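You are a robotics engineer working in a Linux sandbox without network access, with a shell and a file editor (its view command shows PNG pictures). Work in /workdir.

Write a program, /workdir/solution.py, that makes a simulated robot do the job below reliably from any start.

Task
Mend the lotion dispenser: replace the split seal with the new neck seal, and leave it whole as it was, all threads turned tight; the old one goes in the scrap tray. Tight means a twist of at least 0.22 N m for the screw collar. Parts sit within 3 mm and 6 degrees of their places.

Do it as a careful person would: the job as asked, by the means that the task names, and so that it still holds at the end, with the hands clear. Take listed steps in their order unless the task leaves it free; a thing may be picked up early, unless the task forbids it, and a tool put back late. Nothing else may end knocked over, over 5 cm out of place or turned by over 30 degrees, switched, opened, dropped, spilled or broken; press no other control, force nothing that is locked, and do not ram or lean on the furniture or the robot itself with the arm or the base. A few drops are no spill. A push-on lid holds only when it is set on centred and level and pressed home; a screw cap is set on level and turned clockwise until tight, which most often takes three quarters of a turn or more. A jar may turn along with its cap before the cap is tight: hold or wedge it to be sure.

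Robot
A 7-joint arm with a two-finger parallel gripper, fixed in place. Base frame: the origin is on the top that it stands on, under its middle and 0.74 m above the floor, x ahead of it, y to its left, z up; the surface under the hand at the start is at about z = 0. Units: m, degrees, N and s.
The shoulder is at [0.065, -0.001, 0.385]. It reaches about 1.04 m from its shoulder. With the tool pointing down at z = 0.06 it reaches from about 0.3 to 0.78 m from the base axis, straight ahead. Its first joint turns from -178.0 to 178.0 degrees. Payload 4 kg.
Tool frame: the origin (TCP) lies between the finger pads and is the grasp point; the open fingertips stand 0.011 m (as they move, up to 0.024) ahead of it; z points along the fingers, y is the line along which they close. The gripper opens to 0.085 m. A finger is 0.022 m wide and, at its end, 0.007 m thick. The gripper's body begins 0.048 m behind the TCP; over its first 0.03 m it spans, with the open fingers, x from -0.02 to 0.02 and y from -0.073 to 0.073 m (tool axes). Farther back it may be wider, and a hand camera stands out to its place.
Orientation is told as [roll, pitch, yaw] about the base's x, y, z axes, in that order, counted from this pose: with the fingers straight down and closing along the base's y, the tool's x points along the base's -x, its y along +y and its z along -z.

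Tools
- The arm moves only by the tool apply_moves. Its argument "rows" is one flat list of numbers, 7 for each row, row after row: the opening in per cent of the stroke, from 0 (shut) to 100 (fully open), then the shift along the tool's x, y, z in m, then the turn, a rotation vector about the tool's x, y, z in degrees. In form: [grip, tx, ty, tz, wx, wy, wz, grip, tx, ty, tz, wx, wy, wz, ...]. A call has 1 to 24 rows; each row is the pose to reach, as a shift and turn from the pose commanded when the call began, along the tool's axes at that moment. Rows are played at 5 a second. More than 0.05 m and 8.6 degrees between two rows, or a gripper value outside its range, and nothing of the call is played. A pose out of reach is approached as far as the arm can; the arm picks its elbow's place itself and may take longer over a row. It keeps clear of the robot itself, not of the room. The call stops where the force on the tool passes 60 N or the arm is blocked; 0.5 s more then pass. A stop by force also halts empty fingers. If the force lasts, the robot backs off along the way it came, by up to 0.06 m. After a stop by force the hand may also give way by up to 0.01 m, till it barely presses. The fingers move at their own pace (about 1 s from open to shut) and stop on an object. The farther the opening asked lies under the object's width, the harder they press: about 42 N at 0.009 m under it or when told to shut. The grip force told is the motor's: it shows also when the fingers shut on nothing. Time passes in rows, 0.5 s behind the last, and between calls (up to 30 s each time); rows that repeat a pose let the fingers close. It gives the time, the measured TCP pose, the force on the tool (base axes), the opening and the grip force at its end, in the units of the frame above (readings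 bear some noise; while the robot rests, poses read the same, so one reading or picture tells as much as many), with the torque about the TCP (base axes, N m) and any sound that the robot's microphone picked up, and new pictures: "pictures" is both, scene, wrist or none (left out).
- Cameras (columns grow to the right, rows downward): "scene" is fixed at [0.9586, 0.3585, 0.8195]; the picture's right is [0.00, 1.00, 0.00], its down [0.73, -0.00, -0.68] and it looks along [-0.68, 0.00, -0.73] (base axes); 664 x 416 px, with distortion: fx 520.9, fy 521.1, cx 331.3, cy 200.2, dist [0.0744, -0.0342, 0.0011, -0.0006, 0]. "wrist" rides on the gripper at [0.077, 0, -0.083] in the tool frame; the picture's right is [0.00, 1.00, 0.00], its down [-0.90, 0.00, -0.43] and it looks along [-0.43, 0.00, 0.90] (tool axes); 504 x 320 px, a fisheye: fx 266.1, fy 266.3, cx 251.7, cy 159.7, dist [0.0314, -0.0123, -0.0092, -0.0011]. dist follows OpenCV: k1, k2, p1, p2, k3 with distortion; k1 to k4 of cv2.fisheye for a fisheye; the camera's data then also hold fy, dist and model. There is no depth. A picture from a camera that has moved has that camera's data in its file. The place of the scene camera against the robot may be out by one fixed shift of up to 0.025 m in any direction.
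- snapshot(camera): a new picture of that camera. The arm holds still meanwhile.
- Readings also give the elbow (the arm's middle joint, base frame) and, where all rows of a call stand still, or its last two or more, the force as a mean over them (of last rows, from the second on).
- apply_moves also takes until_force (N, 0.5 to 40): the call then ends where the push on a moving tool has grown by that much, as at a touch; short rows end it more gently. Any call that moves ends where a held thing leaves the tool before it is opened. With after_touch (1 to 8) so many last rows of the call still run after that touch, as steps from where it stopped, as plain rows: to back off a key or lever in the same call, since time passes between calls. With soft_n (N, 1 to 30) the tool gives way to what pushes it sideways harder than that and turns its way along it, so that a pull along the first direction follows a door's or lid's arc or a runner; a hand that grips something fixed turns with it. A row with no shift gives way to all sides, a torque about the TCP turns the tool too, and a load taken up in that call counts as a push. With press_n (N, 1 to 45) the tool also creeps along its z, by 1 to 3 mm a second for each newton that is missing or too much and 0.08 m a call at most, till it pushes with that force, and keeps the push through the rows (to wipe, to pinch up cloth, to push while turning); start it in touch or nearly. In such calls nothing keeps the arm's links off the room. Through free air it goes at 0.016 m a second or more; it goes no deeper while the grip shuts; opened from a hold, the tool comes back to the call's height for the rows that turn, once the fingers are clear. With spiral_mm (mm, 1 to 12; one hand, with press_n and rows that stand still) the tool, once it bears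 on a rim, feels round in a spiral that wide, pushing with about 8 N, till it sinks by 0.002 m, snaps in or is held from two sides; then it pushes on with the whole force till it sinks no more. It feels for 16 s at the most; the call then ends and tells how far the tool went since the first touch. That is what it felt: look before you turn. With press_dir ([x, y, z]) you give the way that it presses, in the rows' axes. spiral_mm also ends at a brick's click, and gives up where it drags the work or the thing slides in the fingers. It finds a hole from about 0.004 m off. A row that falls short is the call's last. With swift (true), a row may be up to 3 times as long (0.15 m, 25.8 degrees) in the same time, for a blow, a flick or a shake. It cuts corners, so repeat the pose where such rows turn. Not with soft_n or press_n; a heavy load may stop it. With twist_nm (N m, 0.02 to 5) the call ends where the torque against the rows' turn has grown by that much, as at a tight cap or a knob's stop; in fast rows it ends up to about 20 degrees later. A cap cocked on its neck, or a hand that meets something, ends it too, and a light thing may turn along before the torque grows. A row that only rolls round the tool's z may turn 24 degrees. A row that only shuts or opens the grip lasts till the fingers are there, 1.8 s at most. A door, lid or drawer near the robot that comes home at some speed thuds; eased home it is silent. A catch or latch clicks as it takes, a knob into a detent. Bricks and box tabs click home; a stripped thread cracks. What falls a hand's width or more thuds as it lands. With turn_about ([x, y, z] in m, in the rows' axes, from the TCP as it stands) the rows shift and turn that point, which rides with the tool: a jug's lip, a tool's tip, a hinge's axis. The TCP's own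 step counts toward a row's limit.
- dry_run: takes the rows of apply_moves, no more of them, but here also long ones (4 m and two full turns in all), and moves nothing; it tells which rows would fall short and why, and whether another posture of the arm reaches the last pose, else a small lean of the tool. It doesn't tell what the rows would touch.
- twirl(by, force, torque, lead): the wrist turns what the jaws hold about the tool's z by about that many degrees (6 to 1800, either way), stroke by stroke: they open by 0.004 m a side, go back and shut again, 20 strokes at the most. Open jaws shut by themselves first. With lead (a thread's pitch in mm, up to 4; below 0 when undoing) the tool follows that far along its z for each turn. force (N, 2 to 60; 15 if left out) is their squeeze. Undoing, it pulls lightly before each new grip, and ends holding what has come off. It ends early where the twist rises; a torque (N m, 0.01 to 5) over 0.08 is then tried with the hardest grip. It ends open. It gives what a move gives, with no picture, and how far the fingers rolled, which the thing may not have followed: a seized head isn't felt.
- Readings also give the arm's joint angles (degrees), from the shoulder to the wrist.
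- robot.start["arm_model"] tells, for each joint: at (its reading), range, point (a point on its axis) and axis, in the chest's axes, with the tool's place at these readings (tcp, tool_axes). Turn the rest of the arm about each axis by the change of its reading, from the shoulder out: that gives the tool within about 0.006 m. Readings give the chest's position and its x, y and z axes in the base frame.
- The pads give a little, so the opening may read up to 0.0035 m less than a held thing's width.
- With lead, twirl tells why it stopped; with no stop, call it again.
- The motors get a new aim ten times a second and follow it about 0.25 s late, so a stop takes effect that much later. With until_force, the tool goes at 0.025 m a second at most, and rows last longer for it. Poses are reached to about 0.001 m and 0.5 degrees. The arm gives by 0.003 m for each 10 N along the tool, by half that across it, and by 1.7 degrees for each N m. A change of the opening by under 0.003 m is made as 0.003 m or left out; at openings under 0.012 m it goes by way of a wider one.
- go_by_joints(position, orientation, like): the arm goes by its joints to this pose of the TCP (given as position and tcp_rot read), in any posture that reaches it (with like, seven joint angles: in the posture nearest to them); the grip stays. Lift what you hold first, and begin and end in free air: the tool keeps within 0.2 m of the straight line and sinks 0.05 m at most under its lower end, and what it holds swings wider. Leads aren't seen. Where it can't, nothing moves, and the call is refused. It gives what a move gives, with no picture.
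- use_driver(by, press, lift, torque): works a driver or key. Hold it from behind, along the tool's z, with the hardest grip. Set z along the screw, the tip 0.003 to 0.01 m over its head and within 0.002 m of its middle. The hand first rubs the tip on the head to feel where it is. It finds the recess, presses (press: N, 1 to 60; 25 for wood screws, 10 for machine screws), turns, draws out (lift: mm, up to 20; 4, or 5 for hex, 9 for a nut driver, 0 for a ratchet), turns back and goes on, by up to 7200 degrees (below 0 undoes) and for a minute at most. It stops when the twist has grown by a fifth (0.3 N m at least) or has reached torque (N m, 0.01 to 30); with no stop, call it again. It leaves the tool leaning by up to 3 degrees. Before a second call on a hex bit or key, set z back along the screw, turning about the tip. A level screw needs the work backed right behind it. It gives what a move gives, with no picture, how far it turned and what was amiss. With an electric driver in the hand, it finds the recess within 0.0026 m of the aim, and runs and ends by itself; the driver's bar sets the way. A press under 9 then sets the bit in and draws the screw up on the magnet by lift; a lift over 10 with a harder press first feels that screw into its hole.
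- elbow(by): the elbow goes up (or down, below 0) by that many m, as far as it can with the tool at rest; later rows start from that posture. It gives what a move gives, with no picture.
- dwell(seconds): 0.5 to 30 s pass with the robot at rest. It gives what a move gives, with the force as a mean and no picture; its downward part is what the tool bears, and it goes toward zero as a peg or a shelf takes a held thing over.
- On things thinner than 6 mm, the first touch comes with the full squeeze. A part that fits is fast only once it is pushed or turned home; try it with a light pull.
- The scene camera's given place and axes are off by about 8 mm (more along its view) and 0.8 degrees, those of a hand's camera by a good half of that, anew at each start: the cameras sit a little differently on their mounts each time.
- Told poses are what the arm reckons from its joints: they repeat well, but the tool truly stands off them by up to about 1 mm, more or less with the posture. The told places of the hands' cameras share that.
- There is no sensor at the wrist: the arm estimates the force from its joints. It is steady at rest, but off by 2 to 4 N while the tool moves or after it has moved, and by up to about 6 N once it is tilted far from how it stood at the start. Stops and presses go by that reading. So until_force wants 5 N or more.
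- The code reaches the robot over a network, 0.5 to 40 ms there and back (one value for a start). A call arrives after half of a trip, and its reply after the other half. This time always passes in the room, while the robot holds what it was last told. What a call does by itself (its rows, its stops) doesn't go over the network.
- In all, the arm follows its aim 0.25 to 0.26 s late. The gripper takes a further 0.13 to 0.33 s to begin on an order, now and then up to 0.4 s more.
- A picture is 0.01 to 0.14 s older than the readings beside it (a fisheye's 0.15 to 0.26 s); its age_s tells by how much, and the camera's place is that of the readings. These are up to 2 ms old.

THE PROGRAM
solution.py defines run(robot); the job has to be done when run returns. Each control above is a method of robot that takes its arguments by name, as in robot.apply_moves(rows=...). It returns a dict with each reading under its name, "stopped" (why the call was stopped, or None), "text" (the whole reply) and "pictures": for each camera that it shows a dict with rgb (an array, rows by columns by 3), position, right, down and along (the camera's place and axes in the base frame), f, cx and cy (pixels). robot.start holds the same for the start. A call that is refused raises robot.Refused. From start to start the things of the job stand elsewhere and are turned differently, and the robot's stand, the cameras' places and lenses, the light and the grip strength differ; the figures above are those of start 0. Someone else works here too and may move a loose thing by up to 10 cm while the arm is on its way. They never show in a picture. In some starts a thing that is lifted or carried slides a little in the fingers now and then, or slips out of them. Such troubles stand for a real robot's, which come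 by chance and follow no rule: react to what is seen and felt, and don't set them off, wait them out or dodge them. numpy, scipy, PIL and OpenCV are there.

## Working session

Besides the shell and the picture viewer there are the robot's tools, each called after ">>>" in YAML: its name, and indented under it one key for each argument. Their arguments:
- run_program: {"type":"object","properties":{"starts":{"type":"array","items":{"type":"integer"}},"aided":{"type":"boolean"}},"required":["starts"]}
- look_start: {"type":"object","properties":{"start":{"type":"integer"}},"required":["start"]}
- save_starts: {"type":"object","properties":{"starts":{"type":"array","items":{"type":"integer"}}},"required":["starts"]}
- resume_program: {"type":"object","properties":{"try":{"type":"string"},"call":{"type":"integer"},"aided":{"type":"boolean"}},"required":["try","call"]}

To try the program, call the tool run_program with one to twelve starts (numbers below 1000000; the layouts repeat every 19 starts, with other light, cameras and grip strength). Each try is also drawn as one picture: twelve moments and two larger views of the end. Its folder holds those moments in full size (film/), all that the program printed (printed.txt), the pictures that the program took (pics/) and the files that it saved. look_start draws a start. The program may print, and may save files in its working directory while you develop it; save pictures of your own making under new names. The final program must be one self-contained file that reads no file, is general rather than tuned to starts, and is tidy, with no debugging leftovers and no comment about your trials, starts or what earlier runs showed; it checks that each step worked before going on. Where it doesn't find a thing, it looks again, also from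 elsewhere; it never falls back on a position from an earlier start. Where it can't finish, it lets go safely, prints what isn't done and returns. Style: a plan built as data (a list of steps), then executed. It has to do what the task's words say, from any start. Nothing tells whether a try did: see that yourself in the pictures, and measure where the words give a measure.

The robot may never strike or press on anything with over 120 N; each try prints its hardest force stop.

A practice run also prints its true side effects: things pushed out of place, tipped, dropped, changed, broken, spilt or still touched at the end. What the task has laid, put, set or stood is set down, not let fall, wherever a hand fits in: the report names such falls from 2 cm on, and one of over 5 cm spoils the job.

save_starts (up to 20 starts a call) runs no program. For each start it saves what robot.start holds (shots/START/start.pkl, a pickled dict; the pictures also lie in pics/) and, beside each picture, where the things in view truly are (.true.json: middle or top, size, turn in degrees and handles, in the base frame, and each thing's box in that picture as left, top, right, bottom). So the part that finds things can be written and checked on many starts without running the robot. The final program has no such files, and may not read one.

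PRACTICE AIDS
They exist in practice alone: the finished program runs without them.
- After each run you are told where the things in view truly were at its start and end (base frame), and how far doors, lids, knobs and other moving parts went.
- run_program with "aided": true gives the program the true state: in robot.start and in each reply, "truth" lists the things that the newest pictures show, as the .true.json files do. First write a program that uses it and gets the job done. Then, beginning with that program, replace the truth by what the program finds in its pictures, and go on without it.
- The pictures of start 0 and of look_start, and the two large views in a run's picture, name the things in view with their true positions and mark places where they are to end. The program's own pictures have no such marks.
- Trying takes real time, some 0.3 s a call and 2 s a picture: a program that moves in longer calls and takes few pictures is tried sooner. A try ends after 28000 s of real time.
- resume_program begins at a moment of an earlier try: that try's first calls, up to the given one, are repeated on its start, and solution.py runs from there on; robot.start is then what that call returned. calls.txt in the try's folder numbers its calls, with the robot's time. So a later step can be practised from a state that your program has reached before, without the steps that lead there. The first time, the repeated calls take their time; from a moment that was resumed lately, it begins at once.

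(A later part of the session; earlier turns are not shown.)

```bash
cd /workdir; cat src/b_room.py src/c_arm.py
```

```text
# ---------------------------------------------------------------- the room

def block(x, y, z, gap):
    """Points on the faces of a box."""
    axes = [np.linspace(*side, max(2, int(np.ceil((side[1] - side[0]) / gap)) + 1)) for side in (x, y, z)]
    points = np.stack(np.meshgrid(*axes), -1).reshape(-1, 3)
    return points[np.any((points == points.min(0)) | (points == points.max(0)), axis=1)]


@lru_cache
def hand_points(opening):
    """The hand's surface in the tool frame: x, y, z and the room that each point wants."""
    tip, half = fingertip(opening), opening / 2
    finger = [(block((-0.011, 0.011), (half, half + 0.007), (tip - 0.04, tip), 0.006), 0.001),
              (block((-0.013, 0.013), (half + 0.007, half + 0.018), (tip - 0.045, tip - 0.019), 0.009), 0.003)]
    pieces = finger + [(points * [1, -1, 1], room) for points, room in finger]
    pieces += [(block((-0.02, 0.02), (-0.073, 0.073), (-0.078, -0.045), 0.016), 0.006),
               (block((0.04, 0.087), (-0.025, 0.025), (-0.115, -0.08), 0.016), 0.007),
               (np.vstack([ring(52, z, 12) for z in range(-334, -70, 25)]), 0.008)]
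    return np.vstack([np.c_[points, np.full(len(points), room)] for points, room in pieces])


# The bench's wall runs along on the left, seen from the stand toward the nest, and carries a shelf.
WALL, SHELF_EDGE, SHELF_HEIGHT = 0.44, 0.2, 0.755
SHOULDER_TOP = 0.115


class Obstacles:
    """What the hand has to keep off, and the hand poses that have already come to nothing."""

    def __init__(self, points, bench, failed):
        self.tree, self.bench, self.failed = cKDTree(points), bench, failed

    def gap(self, hand, points):
        """How much more room than they want these points of the hand have: to the things, and to the table."""
        world = hand.apply(points[:, :3])
        distance = np.minimum(self.tree.query(world, distance_upper_bound=0.06)[0], 0.06)
        distance = np.minimum(distance, WALL - 0.01 - self.bench.local(world)[:, 1])
        return np.min(distance - points[:, 3]), np.min(world[:, 2] - points[:, 3])


class Room:
    """Where the things are, and where the table has been seen bare."""
    CELL = 0.005

    def __init__(self):
        self.poses, self.bench, self.blocked, self.failed = {}, None, [], []
        self.cells = np.moveaxis(np.mgrid[-200:200, -200:200, 0:1][..., 0], 0, 2) * self.CELL
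        self.bare = np.zeros(self.cells.shape[:2], np.uint8)

    def bodies(self, *but):
        return [Body(name, pose) for name, pose in self.poses.items() if name not in but]

    def index(self, points):
        return tuple(np.clip(np.round(np.atleast_2d(points)[:, :2] / self.CELL).astype(int) + 200, 0, 399).T)

    def note_table(self, view):
        """Wide, even, grey stretches of a picture are bare table."""
        light = cv2.GaussianBlur(view.light, (0, 0), 0.8)
        slope = np.hypot(cv2.Sobel(light, cv2.CV_32F, 1, 0), cv2.Sobel(light, cv2.CV_32F, 0, 1)) / 8
        grey = np.linalg.norm(cv2.GaussianBlur(view.chroma, (0, 0), 1.5) - view.camera.grey, axis=2) < 0.08
        plain = np.uint8(grey & (slope < 0.025) & (light > np.percentile(light, 75) - 0.8))
        count, labels, stats, _ = cv2.connectedComponentsWithStats(cv2.morphologyEx(plain, cv2.MORPH_OPEN, disc(5)))
        wide = (stats[:, cv2.CC_STAT_AREA] > 9000) & (np.arange(count) > 0)
        pixels = view.project(self.cells)
        steep = np.linalg.norm(self.cells - view.eye.p, axis=2) < 2.2 * view.eye.p[2]
        if view.eye.p[2] > 0.25:
            self.bare |= (sample(np.float32(wide[labels]), pixels) > 0.5) & view.shows(pixels) & steep

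    def footprint(self, *but):
        mask = np.zeros_like(self.bare)
        for name, pose in self.poses.items():
            if name not in but:
                mask[self.index(pose.apply(SKINS[name]))] = 1
        return mask

    def table(self):
        """The stretch of table around the bottle that is bare or holds known things only."""
        known = cv2.morphologyEx(self.bare | cv2.dilate(self.footprint(), disc(4)), cv2.MORPH_OPEN, disc(2))
        _, labels = cv2.connectedComponents(known)
        table = np.uint8(labels == labels[self.index(self.poses['bottle'].p)])
        count, labels, stats, _ = cv2.connectedComponentsWithStats(1 - table)
        return table | (stats[:, cv2.CC_STAT_AREA] < 250)[labels]

    def obstacles(self, *but):
        """The known things, and a steep bank on all that is not known to be table."""
        inward = cv2.distanceTransform(1 - self.table(), cv2.DIST_L2, 5) * self.CELL
        bank = (inward > 0) & (inward < 0.3)
        bank[1::2], bank[:, 1::2] = False, False
        points = [self.cells[bank] + np.minimum(1.4 * inward[bank], 0.27)[:, None] * UP]
        points += [pose.apply(SKINS[name]) for name, pose in self.poses.items() if name not in but]
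        return Obstacles(np.vstack(points), self.bench, self.failed)

    def around(self, name, pose):
        """All that the hand must keep off while it has a part at this pose: not what that is stacked on."""
        stacked = [other for other, at in self.poses.items()
                   if other not in ('bottle', 'tray') and np.linalg.norm((at.p - pose.p)[:2]) < 0.012 < pose.p[2] - 0.08]
        return self.obstacles(name, *stacked)

    def free_spot(self, name, near, radius):
        """The bare spot nearest to a point that has the given room around it, or the roomiest one."""
        room = cv2.distanceTransform(self.table() & (1 - self.footprint(name)), cv2.DIST_L2, 5) * self.CELL
        out = self.cells - SHOULDER * [1, 1, 0]
        elbow = self.bench.local(SHOULDER + 0.33 * unit(out))[..., 1]
        cost = np.linalg.norm(self.cells - near * [1, 1, 0], axis=2) + 8 * np.maximum(radius - room, 0)
        cost += 8 * np.maximum(abs(np.linalg.norm(out, axis=2) - 0.46) - 0.12, 0) + 8 * np.maximum(elbow - 0.08, 0)
        for point in self.blocked:
            cost += np.linalg.norm(self.cells - point * [1, 1, 0], axis=2) < radius
        return self.cells[np.unravel_index(cost.argmin(), cost.shape)]

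    def sightings(self, name, view):
        """Where and how a lost part may lie, on the table or on the bottle's shoulder, going by one view."""
        colour = view.colour(SHAPES[name][0].colour).copy()
        for other, pose in self.poses.items():
            if SHAPES[other][0].colour in (SHAPES[name][0].colour, 'cream' if name == 'pump' else None):
                colour[silhouette(view, pose.apply(SKINS[other]))] = 0
        shoulder = np.zeros_like(self.bare)
        shoulder[self.index(self.poses['bottle'].apply(SKINS['bottle']))] = 1
        groups = []
        for level, top in ((0, cv2.dilate(self.table(), disc(1)) & (1 - shoulder)), (SHOULDER_TOP, shoulder)):
            spots = self.cells[top > 0] + (level + 0.012) * UP
            spots = spots[view.sees(spots) & (sample(colour, view.project(spots[:, None]))[:, 0] > 0.5)]
            if len(spots) > 3:
                low, high = spots.min(0) - 0.04, spots.max(0) + 0.04
                cells = np.moveaxis(np.mgrid[low[0]:high[0]:0.0025, low[1]:high[1]:0.0025, 0:1][..., 0], 0, 2) + level * UP
                flat = cells.reshape(-1, 3) + 0.012 * UP
                mask = ((top[self.index(flat)] > 0) & view.sees(flat)).reshape(cells.shape[:2])
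                groups += likely_poses(name, sample(colour, view.project(cells + 0.012 * UP)) * mask, cells)
        return groups


# ---------------------------------------------------------------- the arm

SHOULDER, UPPER_ARM, FOREARM, HAND_LENGTH = np.array([0.06, 0, 0.385]), 0.4207, 0.3144, 0.3095
DOWN = np.diag([1.0, -1.0, -1.0])  # fingers down, camera on the +x side
STROKE, SWIVEL = 0.085, 35
Posture = namedtuple('Posture', 'joints elbow')


class Trouble(Exception):
    """Something did not go as it should."""


class OutOfReach(Trouble):
    """The arm has fallen short of a pose."""


class Lost(Trouble):
    """A thing has been looked for everywhere in vain."""


def bearing(point):
    return heading(point - SHOULDER)


def overhead(point, z, facing):
    return Pose([point[0], point[1], z], turn(UP * facing) @ DOWN)


def posture(hand, swivel=0):
    """The joint angles and the elbow's place for a hand pose, with the elbow up or swung to the right by so many
    degrees. None where the arm does not reach."""
    def angle(axis, a, b):
        return np.degrees(np.arctan2(cross(a, b) @ axis, a @ b))

    wrist = hand.p - HAND_LENGTH * hand.axis - SHOULDER
    span = np.linalg.norm(wrist)
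    if not 0.262 < span < 0.705 or np.hypot(*wrist[:2]) < 0.18:
        return None
    ahead, along = wrist / span, (UPPER_ARM ** 2 + span ** 2 - FOREARM ** 2) / (2 * span)
    left = unit(cross(UP, ahead))
    side = np.cos(np.radians(swivel)) * left + np.sin(np.radians(swivel)) * cross(ahead, left)
    upper = (ahead * along + cross(ahead, side) * np.sqrt(UPPER_ARM ** 2 - along ** 2)) / UPPER_ARM
    fore = (wrist - UPPER_ARM * upper) / FOREARM
    hinge, level = unit(cross(fore, hand.axis)), unit(cross(UP, upper))
    hinge, level = hinge * (1 if hinge @ side > -0.75 else -1), level * (1 if level @ left > 0 else -1)
    joints = [heading(cross(level, UP)), angle(level, UP, upper), angle(-upper, level, side), angle(side, upper, fore),
              angle(-fore, side, hinge), angle(hinge, fore, hand.axis), angle(-hand.axis, hinge, -hand.R[:, 1])]
    return Posture(joints, SHOULDER + UPPER_ARM * upper) if abs(joints[5]) < 112 else None


def headroom(bench, elbow, hand):
    """How far the arm keeps from the bench's wall and shelf. The elbow is never let in under the shelf."""
    _, left, high = bench.local(np.linspace(elbow, hand.p - HAND_LENGTH * hand.axis, 6)).T
    shelf = np.hypot(np.maximum(SHELF_EDGE - left, 0), np.maximum(SHELF_HEIGHT - high, 0))
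    return min(SHELF_EDGE - left[0], shelf.min(), WALL - left[-1]) - 0.07


def strain(hand, bench):
    """What a hand pose costs the arm; infinite where it cannot be reached."""
    for swivel in (0, SWIVEL):
        arm = posture(hand, swivel)
        if arm is None or abs(arm.joints[6]) > 166:
            break
        if headroom(bench, arm.elbow, hand) > 0.025:
            return swivel + abs(arm.joints[6]) / 15 + max(abs(arm.joints[4]) - 70, 0) / 2
    return np.inf


class Arm:
    """Moves the hand, keeps the last readings and takes pictures."""

    def __init__(self, robot):
        self.robot, self.opening, self.heard, self.bench = robot, STROKE, '', None
        self.cameras = {'scene': Camera(), 'wrist': Camera()}
        self.note(robot.start)

    def note(self, reply, aim=None):
        """Takes in a reply. Rows count from the commanded pose, so that is tracked beside the measured one."""
        self.reply, self.stopped, self.width = reply, reply.get('stopped') or '', reply['width']
        self.heard += str(reply.get('heard', ''))
        self.hand = Pose(reply['position'], Rotation.from_euler('xyz', reply['tcp_rot'], degrees=True).as_matrix()
                         @ turn(UP * 180) @ DOWN)
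        self.fell_short = any('out of reach' in key for key in reply)
        if aim is None or self.stopped or self.fell_short:
            aim = self.hand
        elif np.linalg.norm(reply['contact_force']) < 6:
            error = aim.inverse() * self.hand
            gain = 0.3 if np.linalg.norm(error.p) < 0.0015 else 1
            aim = aim * Pose(gain * error.p, turn(gain * turn_of(error.R)))
        self.aim = aim

    def call(self, control, **arguments):
        try:
            return getattr(self.robot, control)(**arguments)
        except self.robot.Refused as refusal:
            raise Trouble(f'{control} was refused: {refusal}')

    def rows(self, poses):
        steps = [self.aim.inverse() * pose for pose in poses]
        return [float(x) for s in steps for x in (100 * self.opening / STROKE, *s.p, *turn_of(s.R))]

    def play(self, poses, **options):
        self.note(self.call('apply_moves', rows=self.rows(poses), **options), None if 'press_n' in options else poses[-1])

    def path(self, start, goal, step=0.035, roll=None):
        """Poses on the straight way between two, turning the way round that keeps the wrist in its range."""
        def split(pose):
            lean = swing(-UP, pose.axis)
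            facing = heading((lean.T @ pose.R)[:, 0])
            return facing, turn(-UP * facing) @ turn_of(lean)
        (facing0, lean0), (facing1, lean1) = split(start), split(goal)
        roll = self.reply['joint angles'][6] if roll is None else roll
        before = roll + wrap(facing0 - bearing(start.p) - roll) + bearing(start.p)
        spin_by = wrap(facing1 - bearing(goal.p)) + bearing(goal.p) - before
        if abs(wrap(spin_by)) < 30:
            spin_by = wrap(spin_by)
        count = max(np.linalg.norm(goal.p - start.p) / step, (abs(spin_by) + np.linalg.norm(lean1 - lean0)) / 8, 1)
        return [Pose(start.p + s * (goal.p - start.p),
                     turn(UP * (facing0 + s * spin_by)) @ turn(lean0 + s * (lean1 - lean0)) @ DOWN)
                for s in np.linspace(0, 1, int(np.ceil(count)) + 1)[1:]]

    @property
    def gripping(self):
        return self.reply['grip_force'] > 1 and self.width > 0.012

    def safe_rows(self, poses):
        """How many of these poses can be played before the elbow, which drifts, has to be looked at again."""
        if self.bench is None:
            return len(poses)
        elbow, start = np.array(self.reply['elbow']), posture(self.aim)
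        now, drift = headroom(self.bench, elbow, self.aim), 0
        for count, (last, pose) in enumerate(zip([self.aim] + poses, poses)):
            then = posture(pose)
            room = headroom(self.bench, elbow + (then.elbow - start.elbow if start and then else 0), pose)
            if count == 0 and room < min(now + 0.0005, 0):
                raise OutOfReach('the arm would come too near the shelf')
            drift += (0.0012 * pose.turn_to(last) + 0.1 * np.linalg.norm(pose.p - last.p)) * (1 + (pose.tilt < 155) + 2 * (not then))
            if count > 0 and room < drift:
                return count
        return len(poses)

    def follow(self, goal, step, **options):
        """Goes straight toward a pose. Where the grip has given way for a moment, goes on if the thing is still held."""
        for _ in range(6):
            poses = self.path(self.aim, goal, step)
            while poses:
                count = self.safe_rows(poses[:20])
                self.play(poses[:count], **options)
                poses = [] if self.stopped or self.fell_short else poses[count:]
            if 'left the tool' not in self.stopped:
                return
            self.let_grip_steady()
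            if not self.gripping:
                break
        raise Trouble('it has slipped out of the fingers')

    def move(self, goal, step=0.035):
        """Goes through free air."""
        if np.linalg.norm(goal.p - self.aim.p) < 0.0003 and goal.turn_to(self.aim) < 0.3:
            return
        for _ in range(2):
            self.follow(goal, step)
            if self.stopped:
                raise Trouble(self.stopped)
            if not self.fell_short:
                return
        if np.linalg.norm(self.hand.p - goal.p) > 0.006 or goal.turn_to(self.hand) > 4:
            raise OutOfReach('the arm does not reach there')

    def feel(self, goal, force=8, step=0.008):
        """Goes slowly until a touch, and gives how far short of the goal that was."""
        self.follow(goal, step, until_force=force)
        return np.linalg.norm(self.hand.p - goal.p)

    def back_off(self, by):
        self.move(self.aim.shifted(-by * self.aim.axis), 0.02)

    def rise(self, by, step=0.02):
        self.move(self.aim.shifted(by * UP), step)

    def jaws(self, opening):
        if opening != self.opening:
            self.opening = opening
            self.play([self.aim] * 2)

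    def let_grip_steady(self):
        for _ in range(5):
            width, force = self.width, self.reply['grip_force']
            self.wait(0.5)
            if abs(self.width - width) < 0.0004 and abs(self.reply['grip_force'] - force) < 1 + 0.1 * force:
                return

    def twirl(self, **arguments):
        self.note(self.call('twirl', **arguments))

    def settle(self, goal, swivel=0):
        """Goes by the joints to a pose, which puts the elbow and the wrist where the plans expect them."""
        angles = Rotation.from_matrix(goal.R @ DOWN @ turn(UP * 180)).as_euler('xyz', degrees=True)
        self.note(self.call('go_by_joints', position=goal.p.tolist(), orientation=angles.tolist(),
                            like=np.array(posture(goal, swivel).joints).tolist()))

    def wait(self, seconds):
        self.note(self.call('dwell', seconds=seconds), self.aim)

    def look(self, camera='wrist'):
        """A picture, taken once the arm is at rest."""
        self.wait(0.5)
        picture = self.call('snapshot', camera=camera)['pictures'][camera]
        view = View(picture, self.cameras[camera], self.hand if camera == 'wrist' else None, self.width)
        if view.camera.grey is None:
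            view.learn_grey()
        return view
```

```bash
cd /workdir; cat src/c_grip.py; sed -n 1,330p src/d_job.py
```

```text
# ---------------------------------------------------------------- ways to grip

# For each part: the stretch of its axis where it may be gripped and the middle of a plain grip, the height of the
# TCP in that grip, its width there, the opening that clears it and the opening that holds it.
Part = namedtuple('Part', 'low high middle tcp width open shut')
PARTS = {
    'head': Part(0.0, 0.020, 0.012, 0.0265, 0.026, 0.050, 0.0),
    'collar': Part(0.0, 0.028, 0.019, 0.029, 0.056, 0.075, 0.0),
    'pump': Part(0.003, 0.027, 0.018, 0.033, 0.022, 0.050, 0.0),
    'old seal': Part(0.006, 0.0156, 0.012, 0.0298, 0.045, 0.057, 0.039),
    'new seal': Part(0.006, 0.0156, 0.012, 0.0298, 0.045, 0.057, 0.040),
}
APPROACH, TIP_ROOM, MOST_LEAN = 0.045, 0.002, 66

# The ways in which a part rests on the table, the best first. For each, its tilt there and then the tilts from which
# it tips into that rest by itself.
SEAL_TILTS = [(0, 25, 45, 65), (90,), (180,)]
TILTS = {'head': [(0, 10, 20), (100, 115), (180,)], 'collar': [(0, 20, 35, 55), (90,), (180,)], 'pump': [(79,)],
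         'old seal': SEAL_TILTS, 'new seal': SEAL_TILTS}

# A pose in which a part may be let go: on what, how far the hand may lean there, how far above it the part may be,
# and what choosing it costs.
Stop = namedtuple('Stop', 'where pose lean drop cost', defaults=(0.0, 0))
Grips = namedtuple('Grips', 'p R cost family')


@lru_cache
def grips(name):
    """All hand poses, in a part's frame, whose pads close across its axis. A round part's are not spun about it."""
    part, skin = PARTS[name], SKINS[name]
    tip, line = fingertip(part.width), np.arange(part.low, part.high, MM)[:, None] * UP
    shifts = np.mgrid[-15:16:3, 0:1, -6:1:3].reshape(3, -1).T * MM

    def contact(points):
        inside = np.minimum(0.011 - abs(points[..., 0]), tip - points[..., 2])
        return ramp(inside, 0, 0.004).sum(-1)

    plain, found = Pose(part.tcp * UP, DOWN), []
    ways = [(twist, lean) for twist in (range(-180, 180, 15) if name == 'head' else [0]) for lean in range(-180, 180, 5)]
    for family, (twist, lean) in enumerate(ways):
        hold = plain.turned(turn(UP * twist) @ turn(Y * lean), part.middle * UP)
        firm = np.minimum(contact(hold.local(line) - shifts[:, None]) / contact(plain.local(line)), 1)
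        x, y, z = np.moveaxis(hold.local(skin) - shifts[:, None], -1, 0)
        hit = (z < -0.042) | (abs(y) > part.width / 2 + 0.002) & (abs(x) < 0.0135) & (z < tip + 0.0025)
        found += [(hold.apply(shift), hold.R, 60 * (1 - share) + np.linalg.norm(shift) / MM + min(abs(twist), 30), family)
                  for shift, share in zip(shifts[~hit.any(1)], firm[~hit.any(1)]) if share > 0.33]
    return Grips(*map(np.array, zip(*found)))


@lru_cache
def hand_corners(name):
    """The outermost points of the hand, open and shut on a part, in the tool frame."""
    points = np.vstack([hand_points(opening) for opening in (PARTS[name].open, PARTS[name].width)])
    points = points[:, :3] + (points[:, 3:] - MM) * unit(points[:, :3] * [1, 1, 0])
    return points[ConvexHull(points).vertices]


def lean_and_room(name, pose, p, R):
    """For holds on a part at a pose: how far the hand leans, and how high its lowest point is over the table."""
    up = pose.R[2] @ R
    lowest = pose.p[2] + p @ pose.R[2] + (up @ hand_corners(name).T).min(-1)
    return np.degrees(np.arccos(np.clip(-up[..., 2], -1, 1))), lowest


def lean_cost(lean):
    return lean * (1 + lean / 40)


def awkwardness(hand, points, obstacles):
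    """What a hand pose costs for the arm and for want of room; infinite where it cannot be."""
    back = hand.shifted(-APPROACH * hand.axis)
    cost = max(strain(pose, obstacles.bench) for pose in (hand, back, hand.shifted(0.12 * UP)))
    aside = min(obstacles.gap(pose, points)[0] for pose in (hand, back)) if cost < np.inf else 0
    cost += 60 * sum(np.linalg.norm(hand.p - bad.p) < 0.015 and hand.turn_to(bad) < 20 for bad in obstacles.failed)
    return cost + 1000 * max(0.015 - aside, 0) if aside > 0 else np.inf


def hand_for(name, stop, hold, obstacles, further=lambda hand: 0):
    """The best hand pose that has a part at a stop in a given hold, and its cost, with what further costs it has."""
    lean, room = lean_and_room(name, stop.pose, hold.p, hold.R)
    drop = max(TIP_ROOM - room, 0)
    if lean > stop.lean + 8 or drop > stop.drop + 0.003:
        return np.inf, None
    hands, points = [(stop.pose * hold).shifted(drop * UP)], hand_points(PARTS[name].open)
    if name != 'head' or stop.where != 'bottle':
        pivot = middle(name, stop.pose)
        ahead = bearing(pivot) - 90 - heading(hands[0].R[:, 1])
        hands = [hands[0].turned(turn(UP * (ahead + angle)), pivot) for angle in range(-180, 180, 15)]
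    best = np.inf, None
    for cost, hand in sorted(((awkwardness(hand, points, obstacles), hand) for hand in hands), key=first):
        if cost < best[0]:
            best = min(best, (cost + further(hand), hand), key=first)
    return best[0] + lean_cost(lean) + 4 * drop / MM + stop.cost, best[1]


def spun_poses(name, pose):
    """The poses that a part has as well as this one, since it is round."""
    if name == 'head':
        return [pose]
    level = unit(cross(UP, pose.axis)) if 4 < pose.tilt < 176 else turn(UP * bearing(pose.p)) @ Y
    return [squared(name, pose, level) * Pose(R=turn(UP * angle)) for angle in range(0, 360, 15)]


def squared(name, pose, y):
    """A round part's pose, spun about its axis so that its y lies along a direction."""
    x = unit(cross(y, pose.axis))
    return pose if name == 'head' else Pose(pose.p, np.column_stack([x, cross(pose.axis, x), pose.axis]))


def plan_grip(name, pose, around, stop, around_stop, near=None, best=(np.inf, None)):
    """The cost and pose of the cheapest hand that takes a part at a pose and can bring it to a stop.
    Gives the best so far if none beats that."""
    ways, points = grips(name), hand_points(PARTS[name].open)
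    lean, room = lean_and_room(name, stop.pose, ways.p, ways.R)
    drop = np.maximum(TIP_ROOM - room, 0)
    at_best = lean_cost(lean) + 4 * drop / MM + stop.cost
    base = np.where((lean <= stop.lean) & (drop <= stop.drop), ways.cost + at_best, np.inf)
    options = []
    for spun in spun_poses(name, pose):
        lean, room = lean_and_room(name, spun, ways.p, ways.R)
        bound = np.where((lean <= MOST_LEAN) & (room >= TIP_ROOM), base + lean_cost(lean), np.inf)
        order = np.argsort(bound)[:np.isfinite(bound).sum()]
        options += [(bound[i], i, spun) for i in order[np.unique(ways.family[order], return_index=True)[1]]]
    at_stop = {}
    for bound, i, spun in sorted(options, key=first):
        if bound >= best[0]:
            break
        hold = Pose(ways.p[i], ways.R[i])
        cost = bound + awkwardness(spun * hold, points, around)
        if near:
            cost += (spun * hold).turn_to(near) / 6
        if cost < best[0]:
            if i not in at_stop:
                at_stop[i] = hand_for(name, stop, hold, around_stop)[0] - at_best[i]
            cost += at_stop[i]
        if cost < best[0]:
            best = cost, spun * hold
    return best


# ---------------------------------------------------------------- the job

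# Heights at which the parts sit on the bottle, and how far above that they are clear of it.
SEATS = {'old seal': 0.127, 'new seal': 0.127, 'pump': 0.143, 'collar': 0.121, 'head': 0.178}
CLEAR = {'old seal': 0.025, 'new seal': 0.025, 'pump': 0.11, 'collar': 0.075, 'head': 0.026}
ON_RIM = {'pump': 0.0025, 'collar': 0.0025, 'head': 0.0112}  # a part that bears higher than this has missed its way in
THREAD_START, STAND_TOP, TRAY_FLOOR, HIGH = 0.1275, 0.102, 0.004, 0.37
TIGHTENING_TORQUE = 0.55
LIKELY, SURE = 0.5, 0.62  # scores from which a fit may be the thing, and is taken for it without more ado


def on_table(slack, yaw=0):
    return slack, slack, 0, 0, 0, yaw


class Job:
    def __init__(self, robot):
        self.robot, self.arm, self.room = robot, Arm(robot), Room()
        self.held = None  # the part in the hand
        self.hold = self.first_hold = None  # the hand's pose in that part's frame, now and when it was taken
        self.spout_turn = 0.0  # the spout's first direction, against the bottle's
        self.last_seen = None  # where to begin looking for a part that is lost

    # ------------------------------------------------------------ looking

    def look(self):
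        view = self.arm.look()
        if not self.held:
            self.room.note_table(view)
        return view

    def others(self, name):
        """The things that may hide this one."""
        return self.room.bodies(name) + ([Body(self.held, self.arm.hand * self.hold.inverse())] if self.held else [])

    def refit(self, name, views, slack, pose=None):
        """Fits a thing near where it is thought to be; gives its pose and score."""
        body = Body(name, pose or self.room.poses[name], slack, pivot=UP * (PARTS[name].middle if name in PARTS else 0))
        body, score = best_fit([body], views, self.others(name))
        return body.pose, score

    def look_at(self, point, height, facing=0):
        """Looks at a point from about a height above it. Gives None where the hand cannot get a view."""
        points, obstacles = hand_points(self.arm.opening), self.room.obstacles()
        across = cross(unit((point - SHOULDER) * [1, 1, 0]), UP)
        for above in np.arange(height, max(height, 0.3) + 0.01, 0.03):
            for lean in (0, 15, -15, 30, -30, 45):
                hand = overhead(point, point[2] + above, bearing(point) + facing).turned(turn(across * lean), point)
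                if strain(hand, obstacles.bench) < np.inf and min(obstacles.gap(hand, points)) > 0.015:
                    with suppress(OutOfReach):
                        self.travel(hand)
                        return self.look()
                    return None
        return None

    def looks_at(self, point, height, facings):
        return [view for view in (self.look_at(point, height, facing) for facing in facings) if view]

    def sweep(self, around):
        """Views from high up, near a point first and then from all round the bottle."""
        bottle = self.room.poses['bottle'].p
        aside = (around - bottle) * [1, 1, 0]
        spots = [bottle + unit(aside) * min(np.linalg.norm(aside), 0.18)]
        spots += [bottle + 0.18 * turn(UP * (bearing(bottle) + angle)) @ X for angle in (0, -90, 90, 180)]
        for spot in spots:
            for facing in (0, 90, -90):
                view = self.look_at(spot, HIGH - 0.04, facing)
                if view:
                    yield view

    def dispenser_places(self):
        """Places to try for the dispenser: from the scene camera first, then from the hand's."""
        view = View(self.robot.start['pictures']['scene'], self.arm.cameras['scene'])
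        view.learn_grey()
        yield from candidates('dispenser', [view], 1.3)[:2]
        for angle in (0, 35, 70, -35, -70):
            self.arm.settle(overhead(SHOULDER + 0.45 * turn(UP * angle) @ X, HIGH + 0.04, angle))
            yield from candidates('dispenser', [self.arm.look()], 1.2)[:1]
            yield from candidates('dispenser', [self.arm.look('scene')], 1.6)[:1]

    def survey(self):
        """Finds the dispenser and the things around it, and learns how the hand's camera sits."""
        arm = self.arm
        arm.move(arm.aim.shifted(UP * max(HIGH - arm.aim.p[2], 0)))
        for place in self.dispenser_places():
            if posture(overhead(place, HIGH, bearing(place))) is None:
                continue
            arm.settle(overhead(place, HIGH, bearing(place)))
            view = arm.look()
            view.learn_grey()
            near = [p for p in candidates('dispenser', [view], 1.2) if np.linalg.norm(p - place) < 0.12]
            if near and self.calibrate(near[0], view):
                return
            arm.rise(max(HIGH - arm.aim.p[2], 0))
        raise Trouble('the dispenser is not to be seen')

    def calibrate(self, place, view):
        """Looks at the dispenser from several sides and fits it and the camera's mount together."""
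        arm, room, views = self.arm, self.room, [view]
        view.camera.mount = Pose()
        collar = Body('collar', upright(place, SEATS['collar']), on_table(15))
        fit([collar], views, (6, 4, 3, 2))
        heads = [Body('head', upright(collar.pose.p, SEATS['head'], yaw), on_table(3, 10)) for yaw in range(0, 360, 15)]
        head, score = best_fit(heads, views, [Body('collar', collar.pose)], (3, 2, 1))
        if score < LIKELY:
            return False
        bodies = [collar, Body('head', head.pose, on_table(15, 10))]
        for facing, height in ((-90, 0.31), (90, 0.31), (90, 0.24), (-90, 0.24), (0, 0.24)):
            arm.move(overhead(collar.pose.p, height, bearing(place) + facing))
            views.append(arm.look())
            fit(bodies, views, (7, 5, 3, 2), calibrate=True)
        for spot in candidates('stand', views, 2.0)[:1]:
            bodies.append(Body('stand', upright(spot), on_table(8)))
        fit(bodies, views, (3, 2, 1.5, 1, 0.8, 0.8, 0.8), calibrate=True)
        if min(match(body, views, bodies) for body in bodies[:2]) < SURE:
            return False
        room.poses = {body.name: body.pose for body in bodies}
        for name in ('old seal', 'pump', 'neck', 'nest', 'bottle'):
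            room.poses[name] = upright(collar.pose.p, SEATS.get(name, 0), room.poses['head'].yaw)
        for name in ('bottle', 'nest'):
            room.poses[name], _ = self.refit(name, views, on_table(0.3, 8))
        room.bench = arm.bench = room.poses['nest']
        self.spout_turn = wrap(room.poses['head'].yaw - room.poses['bottle'].yaw)
        for view in views:
            room.note_table(view)
        for name in ('stand', 'tray', 'new seal'):
            if name not in room.poses:
                self.find(name, views)
        return True

    def spot(self, name, views):
        """Looks for an upright thing on the table in these views."""
        for place in candidates(name, views, 1.0):
            guesses = [Body(name, upright(place, 0, yaw), on_table(8, 15 * (name == 'tray')))
                       for yaw in (range(0, 180, 30) if name == 'tray' else [0])]
            body, score = best_fit(guesses, views, self.others(name))
            if score > LIKELY:
                self.room.poses[name] = body.pose
                return True
        return False

    def find(self, name, views):
        """Finds an upright thing, looking from other places too if need be."""
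        around = self.room.poses.get(name, self.room.poses['bottle']).p
        if not (self.spot(name, views) or any(self.spot(name, [view]) for view in self.sweep(around))):
            raise Lost(f'the {name} is not to be seen')

    def lose(self, name):
        """Stops trusting what is known of a part's pose."""
        if name in self.room.poses:
            self.last_seen = self.room.poses.pop(name).p

    def search(self, name):
        """Finds a part that has been moved or has fallen, in whatever way it lies."""
        self.arm.jaws(STROKE)
        for view in self.sweep(self.last_seen):
            groups = self.room.sightings(name, view) + self.fallen_back(name)
            fits = [best_fit([Body(name, pose, (5, 5, 1, 4, 4, 10), pivot=SKINS[name].mean(0)) for pose in poses],
                             [view], self.others(name), (3, 2, 1.5, 1)) for poses in groups]
            for index in np.argsort([-score for _, score in fits])[:2]:
                if fits[index][1] > LIKELY and self.inspect(name, groups[index], view):
                    return
        raise Lost(f'the {name} is not to be seen')

    def fallen_back(self, name):
        """Groups of poses that a part has if it is back on the bottle or in the stand."""
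        poses = self.room.poses
        yaws = range(0, 360, 20 if name == 'head' else 360)
        seats = [[upright(poses['neck'].p, SEATS[name] + high, yaw) for high in (0, 0.008) for yaw in yaws]]
        return seats + [[upright(poses['stand'].p, STAND_TOP)]] * (name == 'pump')

    def inspect(self, name, poses, far):
        """Looks closely at a place from three sides and takes the pose that is borne out best, if any is."""
        point, others = middle(name, poses[0]), self.others(name)
        views = self.looks_at(point, 0.1, (-100, 0, 100))
        floor, ray = poses[0].apply(SKINS[name])[:, 2].min(), far.eye.p - point
        best = LIKELY, None
        for high in (0, 0.012, 0.024) if floor < 0.01 else (0,):
            for pose in poses:
                body = Body(name, pose.shifted(ray * high / ray[2]), (8, 8, 8, 15, 15, 15), pivot=SKINS[name].mean(0))
                fit([body, *others], views + [far], (6, 4, 3, 2, 1.5, 1, 0.8))
                above = (body.pose.apply(SKINS[name])[:, 2].min() - floor) / MM
                score = match(body, views, others) - 0.25 * ramp(-above, 1, 6) - 0.08 * ramp(above, 1.5, 6)
                if score > best[0]:
                    best = score, body.pose
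            if best[0] > 0.75:
                break
        if best[1]:
            self.room.poses[name] = at_rest(name, best[1], floor)
        return best[1] is not None

    def measure(self, name, view):
        """A part's pose near the known one: at the known height and tilt if the picture bears that out."""
        yaw = 8 * (name == 'head' or 10 < self.room.poses[name].tilt < 170)
        level, score = self.refit(name, [view], on_table(4, yaw))
        free, free_score = self.refit(name, [view], (4, 4, 3, 4, 4, yaw), level)
        off = abs(free.p[2] - level.p[2]) > 0.003 or angle_between(free.axis, level.axis) > 5
        return (free, free_score) if off and free_score > score + 0.05 else (level, score)

    def locate(self, name, where=None):
        """Goes over a part and measures it, searching if it is not where it was. Gives the hand pose that takes it."""
        room = self.room
        for _ in range(5):
            searched = name not in room.poses
            if searched:
                self.search(name)
            before, hand = room.poses[name], self.choose_grip(name, where)
            self.arm.jaws(PARTS[name].open)
            if not self.approach(hand):
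                continue
            pose, score = self.measure(name, self.look())
            if score < (LIKELY - 0.1 if searched else SURE):
                self.lose(name)
                continue
            room.poses[name] = pose
            again = self.choose_grip(name, where, hand)
            if np.linalg.norm(pose.p - before.p) < 0.01 and self.approach(again):
                return again
        raise Trouble(f'the {name} cannot be made out')

    def approach(self, hand):
        """Goes to where the way in to a grip begins; tells whether the arm got there."""
        try:
            self.travel(hand.shifted(-APPROACH * hand.axis))
        except OutOfReach:
            self.room.failed.append(hand)
            return False
        return True

    def check_hold(self):
        """Measures how the held part sits in the fingers now."""
        name, part, arm = self.held, PARTS[self.held], self.arm
        view = self.look()
        if not arm.gripping:
            raise Trouble(f'the {name} is not in the fingers')
        shape, yaw = 'squeezed ' + name if 'seal' in name else name, 10 * (name == 'head')
        near = [(0, 0, tilt, 0) for tilt in (0, -6, 6, -12, 12)] + [(0, 4, 0, 0)] + [(0, 0, 0, -14), (0, 0, 0, 14)] * (yaw > 0)
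        far = [(x, z, tilt, 0) for x in (-5, 0, 5) for z in (0, 5, 10) for tilt in range(-42, 43, 7)]
        best = 0.0, None
        for offsets in (near, far):
            for index, (x, z, tilt, twist) in enumerate(offsets):
                hold = self.hold if offsets is near and index == 0 else self.first_hold
                body = Body(shape, arm.hand * hold.inverse(), (3, 0.6, 3, 0.8, 10, yaw), arm.hand.R, part.middle * UP)
                body.offset = np.array([x, 0, z, 0, tilt, twist], float)
                score = best_fit([body], [view])[1] + 0.03 * (hold is self.hold and not (x or z or tilt or twist))
                if score > best[0]:
                    best = score, body.pose
            if best[0] > SURE:
                break
        if best[0] > LIKELY - 0.1:
            self.hold = best[1].inverse() * arm.hand

    # ------------------------------------------------------------ planning

    def goal(self, name, where):
        """The stops at which a part is where it is to go."""
        poses = self.room.poses
        if where == 'table':
            spot = self.room.free_spot(name, poses['bottle'].p, 0.095)
            return [Stop(where, upright(spot), 30)]
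        if where == 'stand':
            return [Stop(where, upright(poses['stand'].p, STAND_TOP), 55)]
        if where == 'tray':
            return [Stop(where, resting(name, up, upright(poses['tray'].p, TRAY_FLOOR).p), 35) for up in (UP, -UP)]
        host = {'new seal': 'neck', 'pump': 'new seal', 'collar': 'pump', 'head': 'pump'}[name]
        seat = upright(poses[host].p, THREAD_START if name == 'collar' else SEATS[name], poses['bottle'].yaw + self.spout_turn)
        return [Stop(where, seat, 25)]

    def stages(self, name, where):
        """Groups of stops for a part, the most wanted first: its goal, then places where it can be gripped anew."""
        if where:
            yield self.goal(name, where)
        if name == 'pump' and where != 'stand':
            yield self.goal(name, 'stand')
        spot = self.room.free_spot(name, self.room.poses['bottle'].p, 0.13)
        about = X if name == 'head' else Y
        for tilts in TILTS[name]:
            yield [Stop('table', resting(name, turn(about * angle) @ UP, spot), MOST_LEAN, 0.013, 2 * (tilt - tilts[0]))
                   for tilt in tilts for angle in ((tilt, -tilt) if tilt % 180 else (tilt,))]

    def best_grip(self, name, pose, stops, near=None):
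        best, around = (np.inf, None), self.room.around(name, pose)
        around_stops = self.room.around(name, stops[0].pose)
        for stop in stops:
            best = plan_grip(name, pose, around, stop, around_stops, near, best)
        return best

    def choose_grip(self, name, where, near=None):
        """The hand pose that takes a part so that it can go to the most wanted stop."""
        pose = self.room.poses[name]
        if name == 'collar' and self.on_thread(pose):
            return overhead(pose.p, pose.p[2] + PARTS[name].tcp, bearing(pose.p))
        for stops in self.stages(name, where):
            cost, hand = self.best_grip(name, pose, stops, near)
            if hand:
                return hand
        raise Trouble(f'the hand cannot get at the {name}')

    def choose_stop(self, where):
        """The most wanted stop to which the held part can go as it is held, and the hand pose there."""
        name, room = self.held, self.room

        def next_stage(stop):
            """A part that is laid on its side should lie so that it can be stood up from there."""
            if stop.where != 'table' or not 70 < stop.pose.tilt < 120:
                return lambda hand: 0
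            stops = next(self.stages(name, None))
            return lambda hand: min(self.best_grip(name, self.left_at(stop, hand), stops)[0], 999)

        for stops in self.stages(name, where):
            plans = [(*hand_for(name, stop, self.hold, room.around(name, stop.pose), next_stage(stop)), stop) for stop in stops]
            cost, hand, stop = min(plans, key=first)
            if hand:
                return stop, hand
        raise Trouble(f'the {name} cannot be set down as it is held')

    def left_at(self, stop, hand):
        """The pose in which the held part comes to rest when the hand lets it go at a stop."""
        pose = hand * self.hold.inverse()
        return upright(pose.p, stop.pose.p[2]) * Pose(R=pose.R) if stop.where == 'table' else stop.pose

    def on_thread(self, pose):
        off = pose.p - upright(self.room.poses['neck'].p, SEATS['collar']).p
        return np.linalg.norm(off[:2]) < 0.005 and abs(off[2]) < 0.01 and pose.tilt < 7

    def route(self, goal):
        """The corners of a way that goes up as far as is needed, across, and down."""
        arm, points = self.arm, hand_points(self.arm.opening)
```

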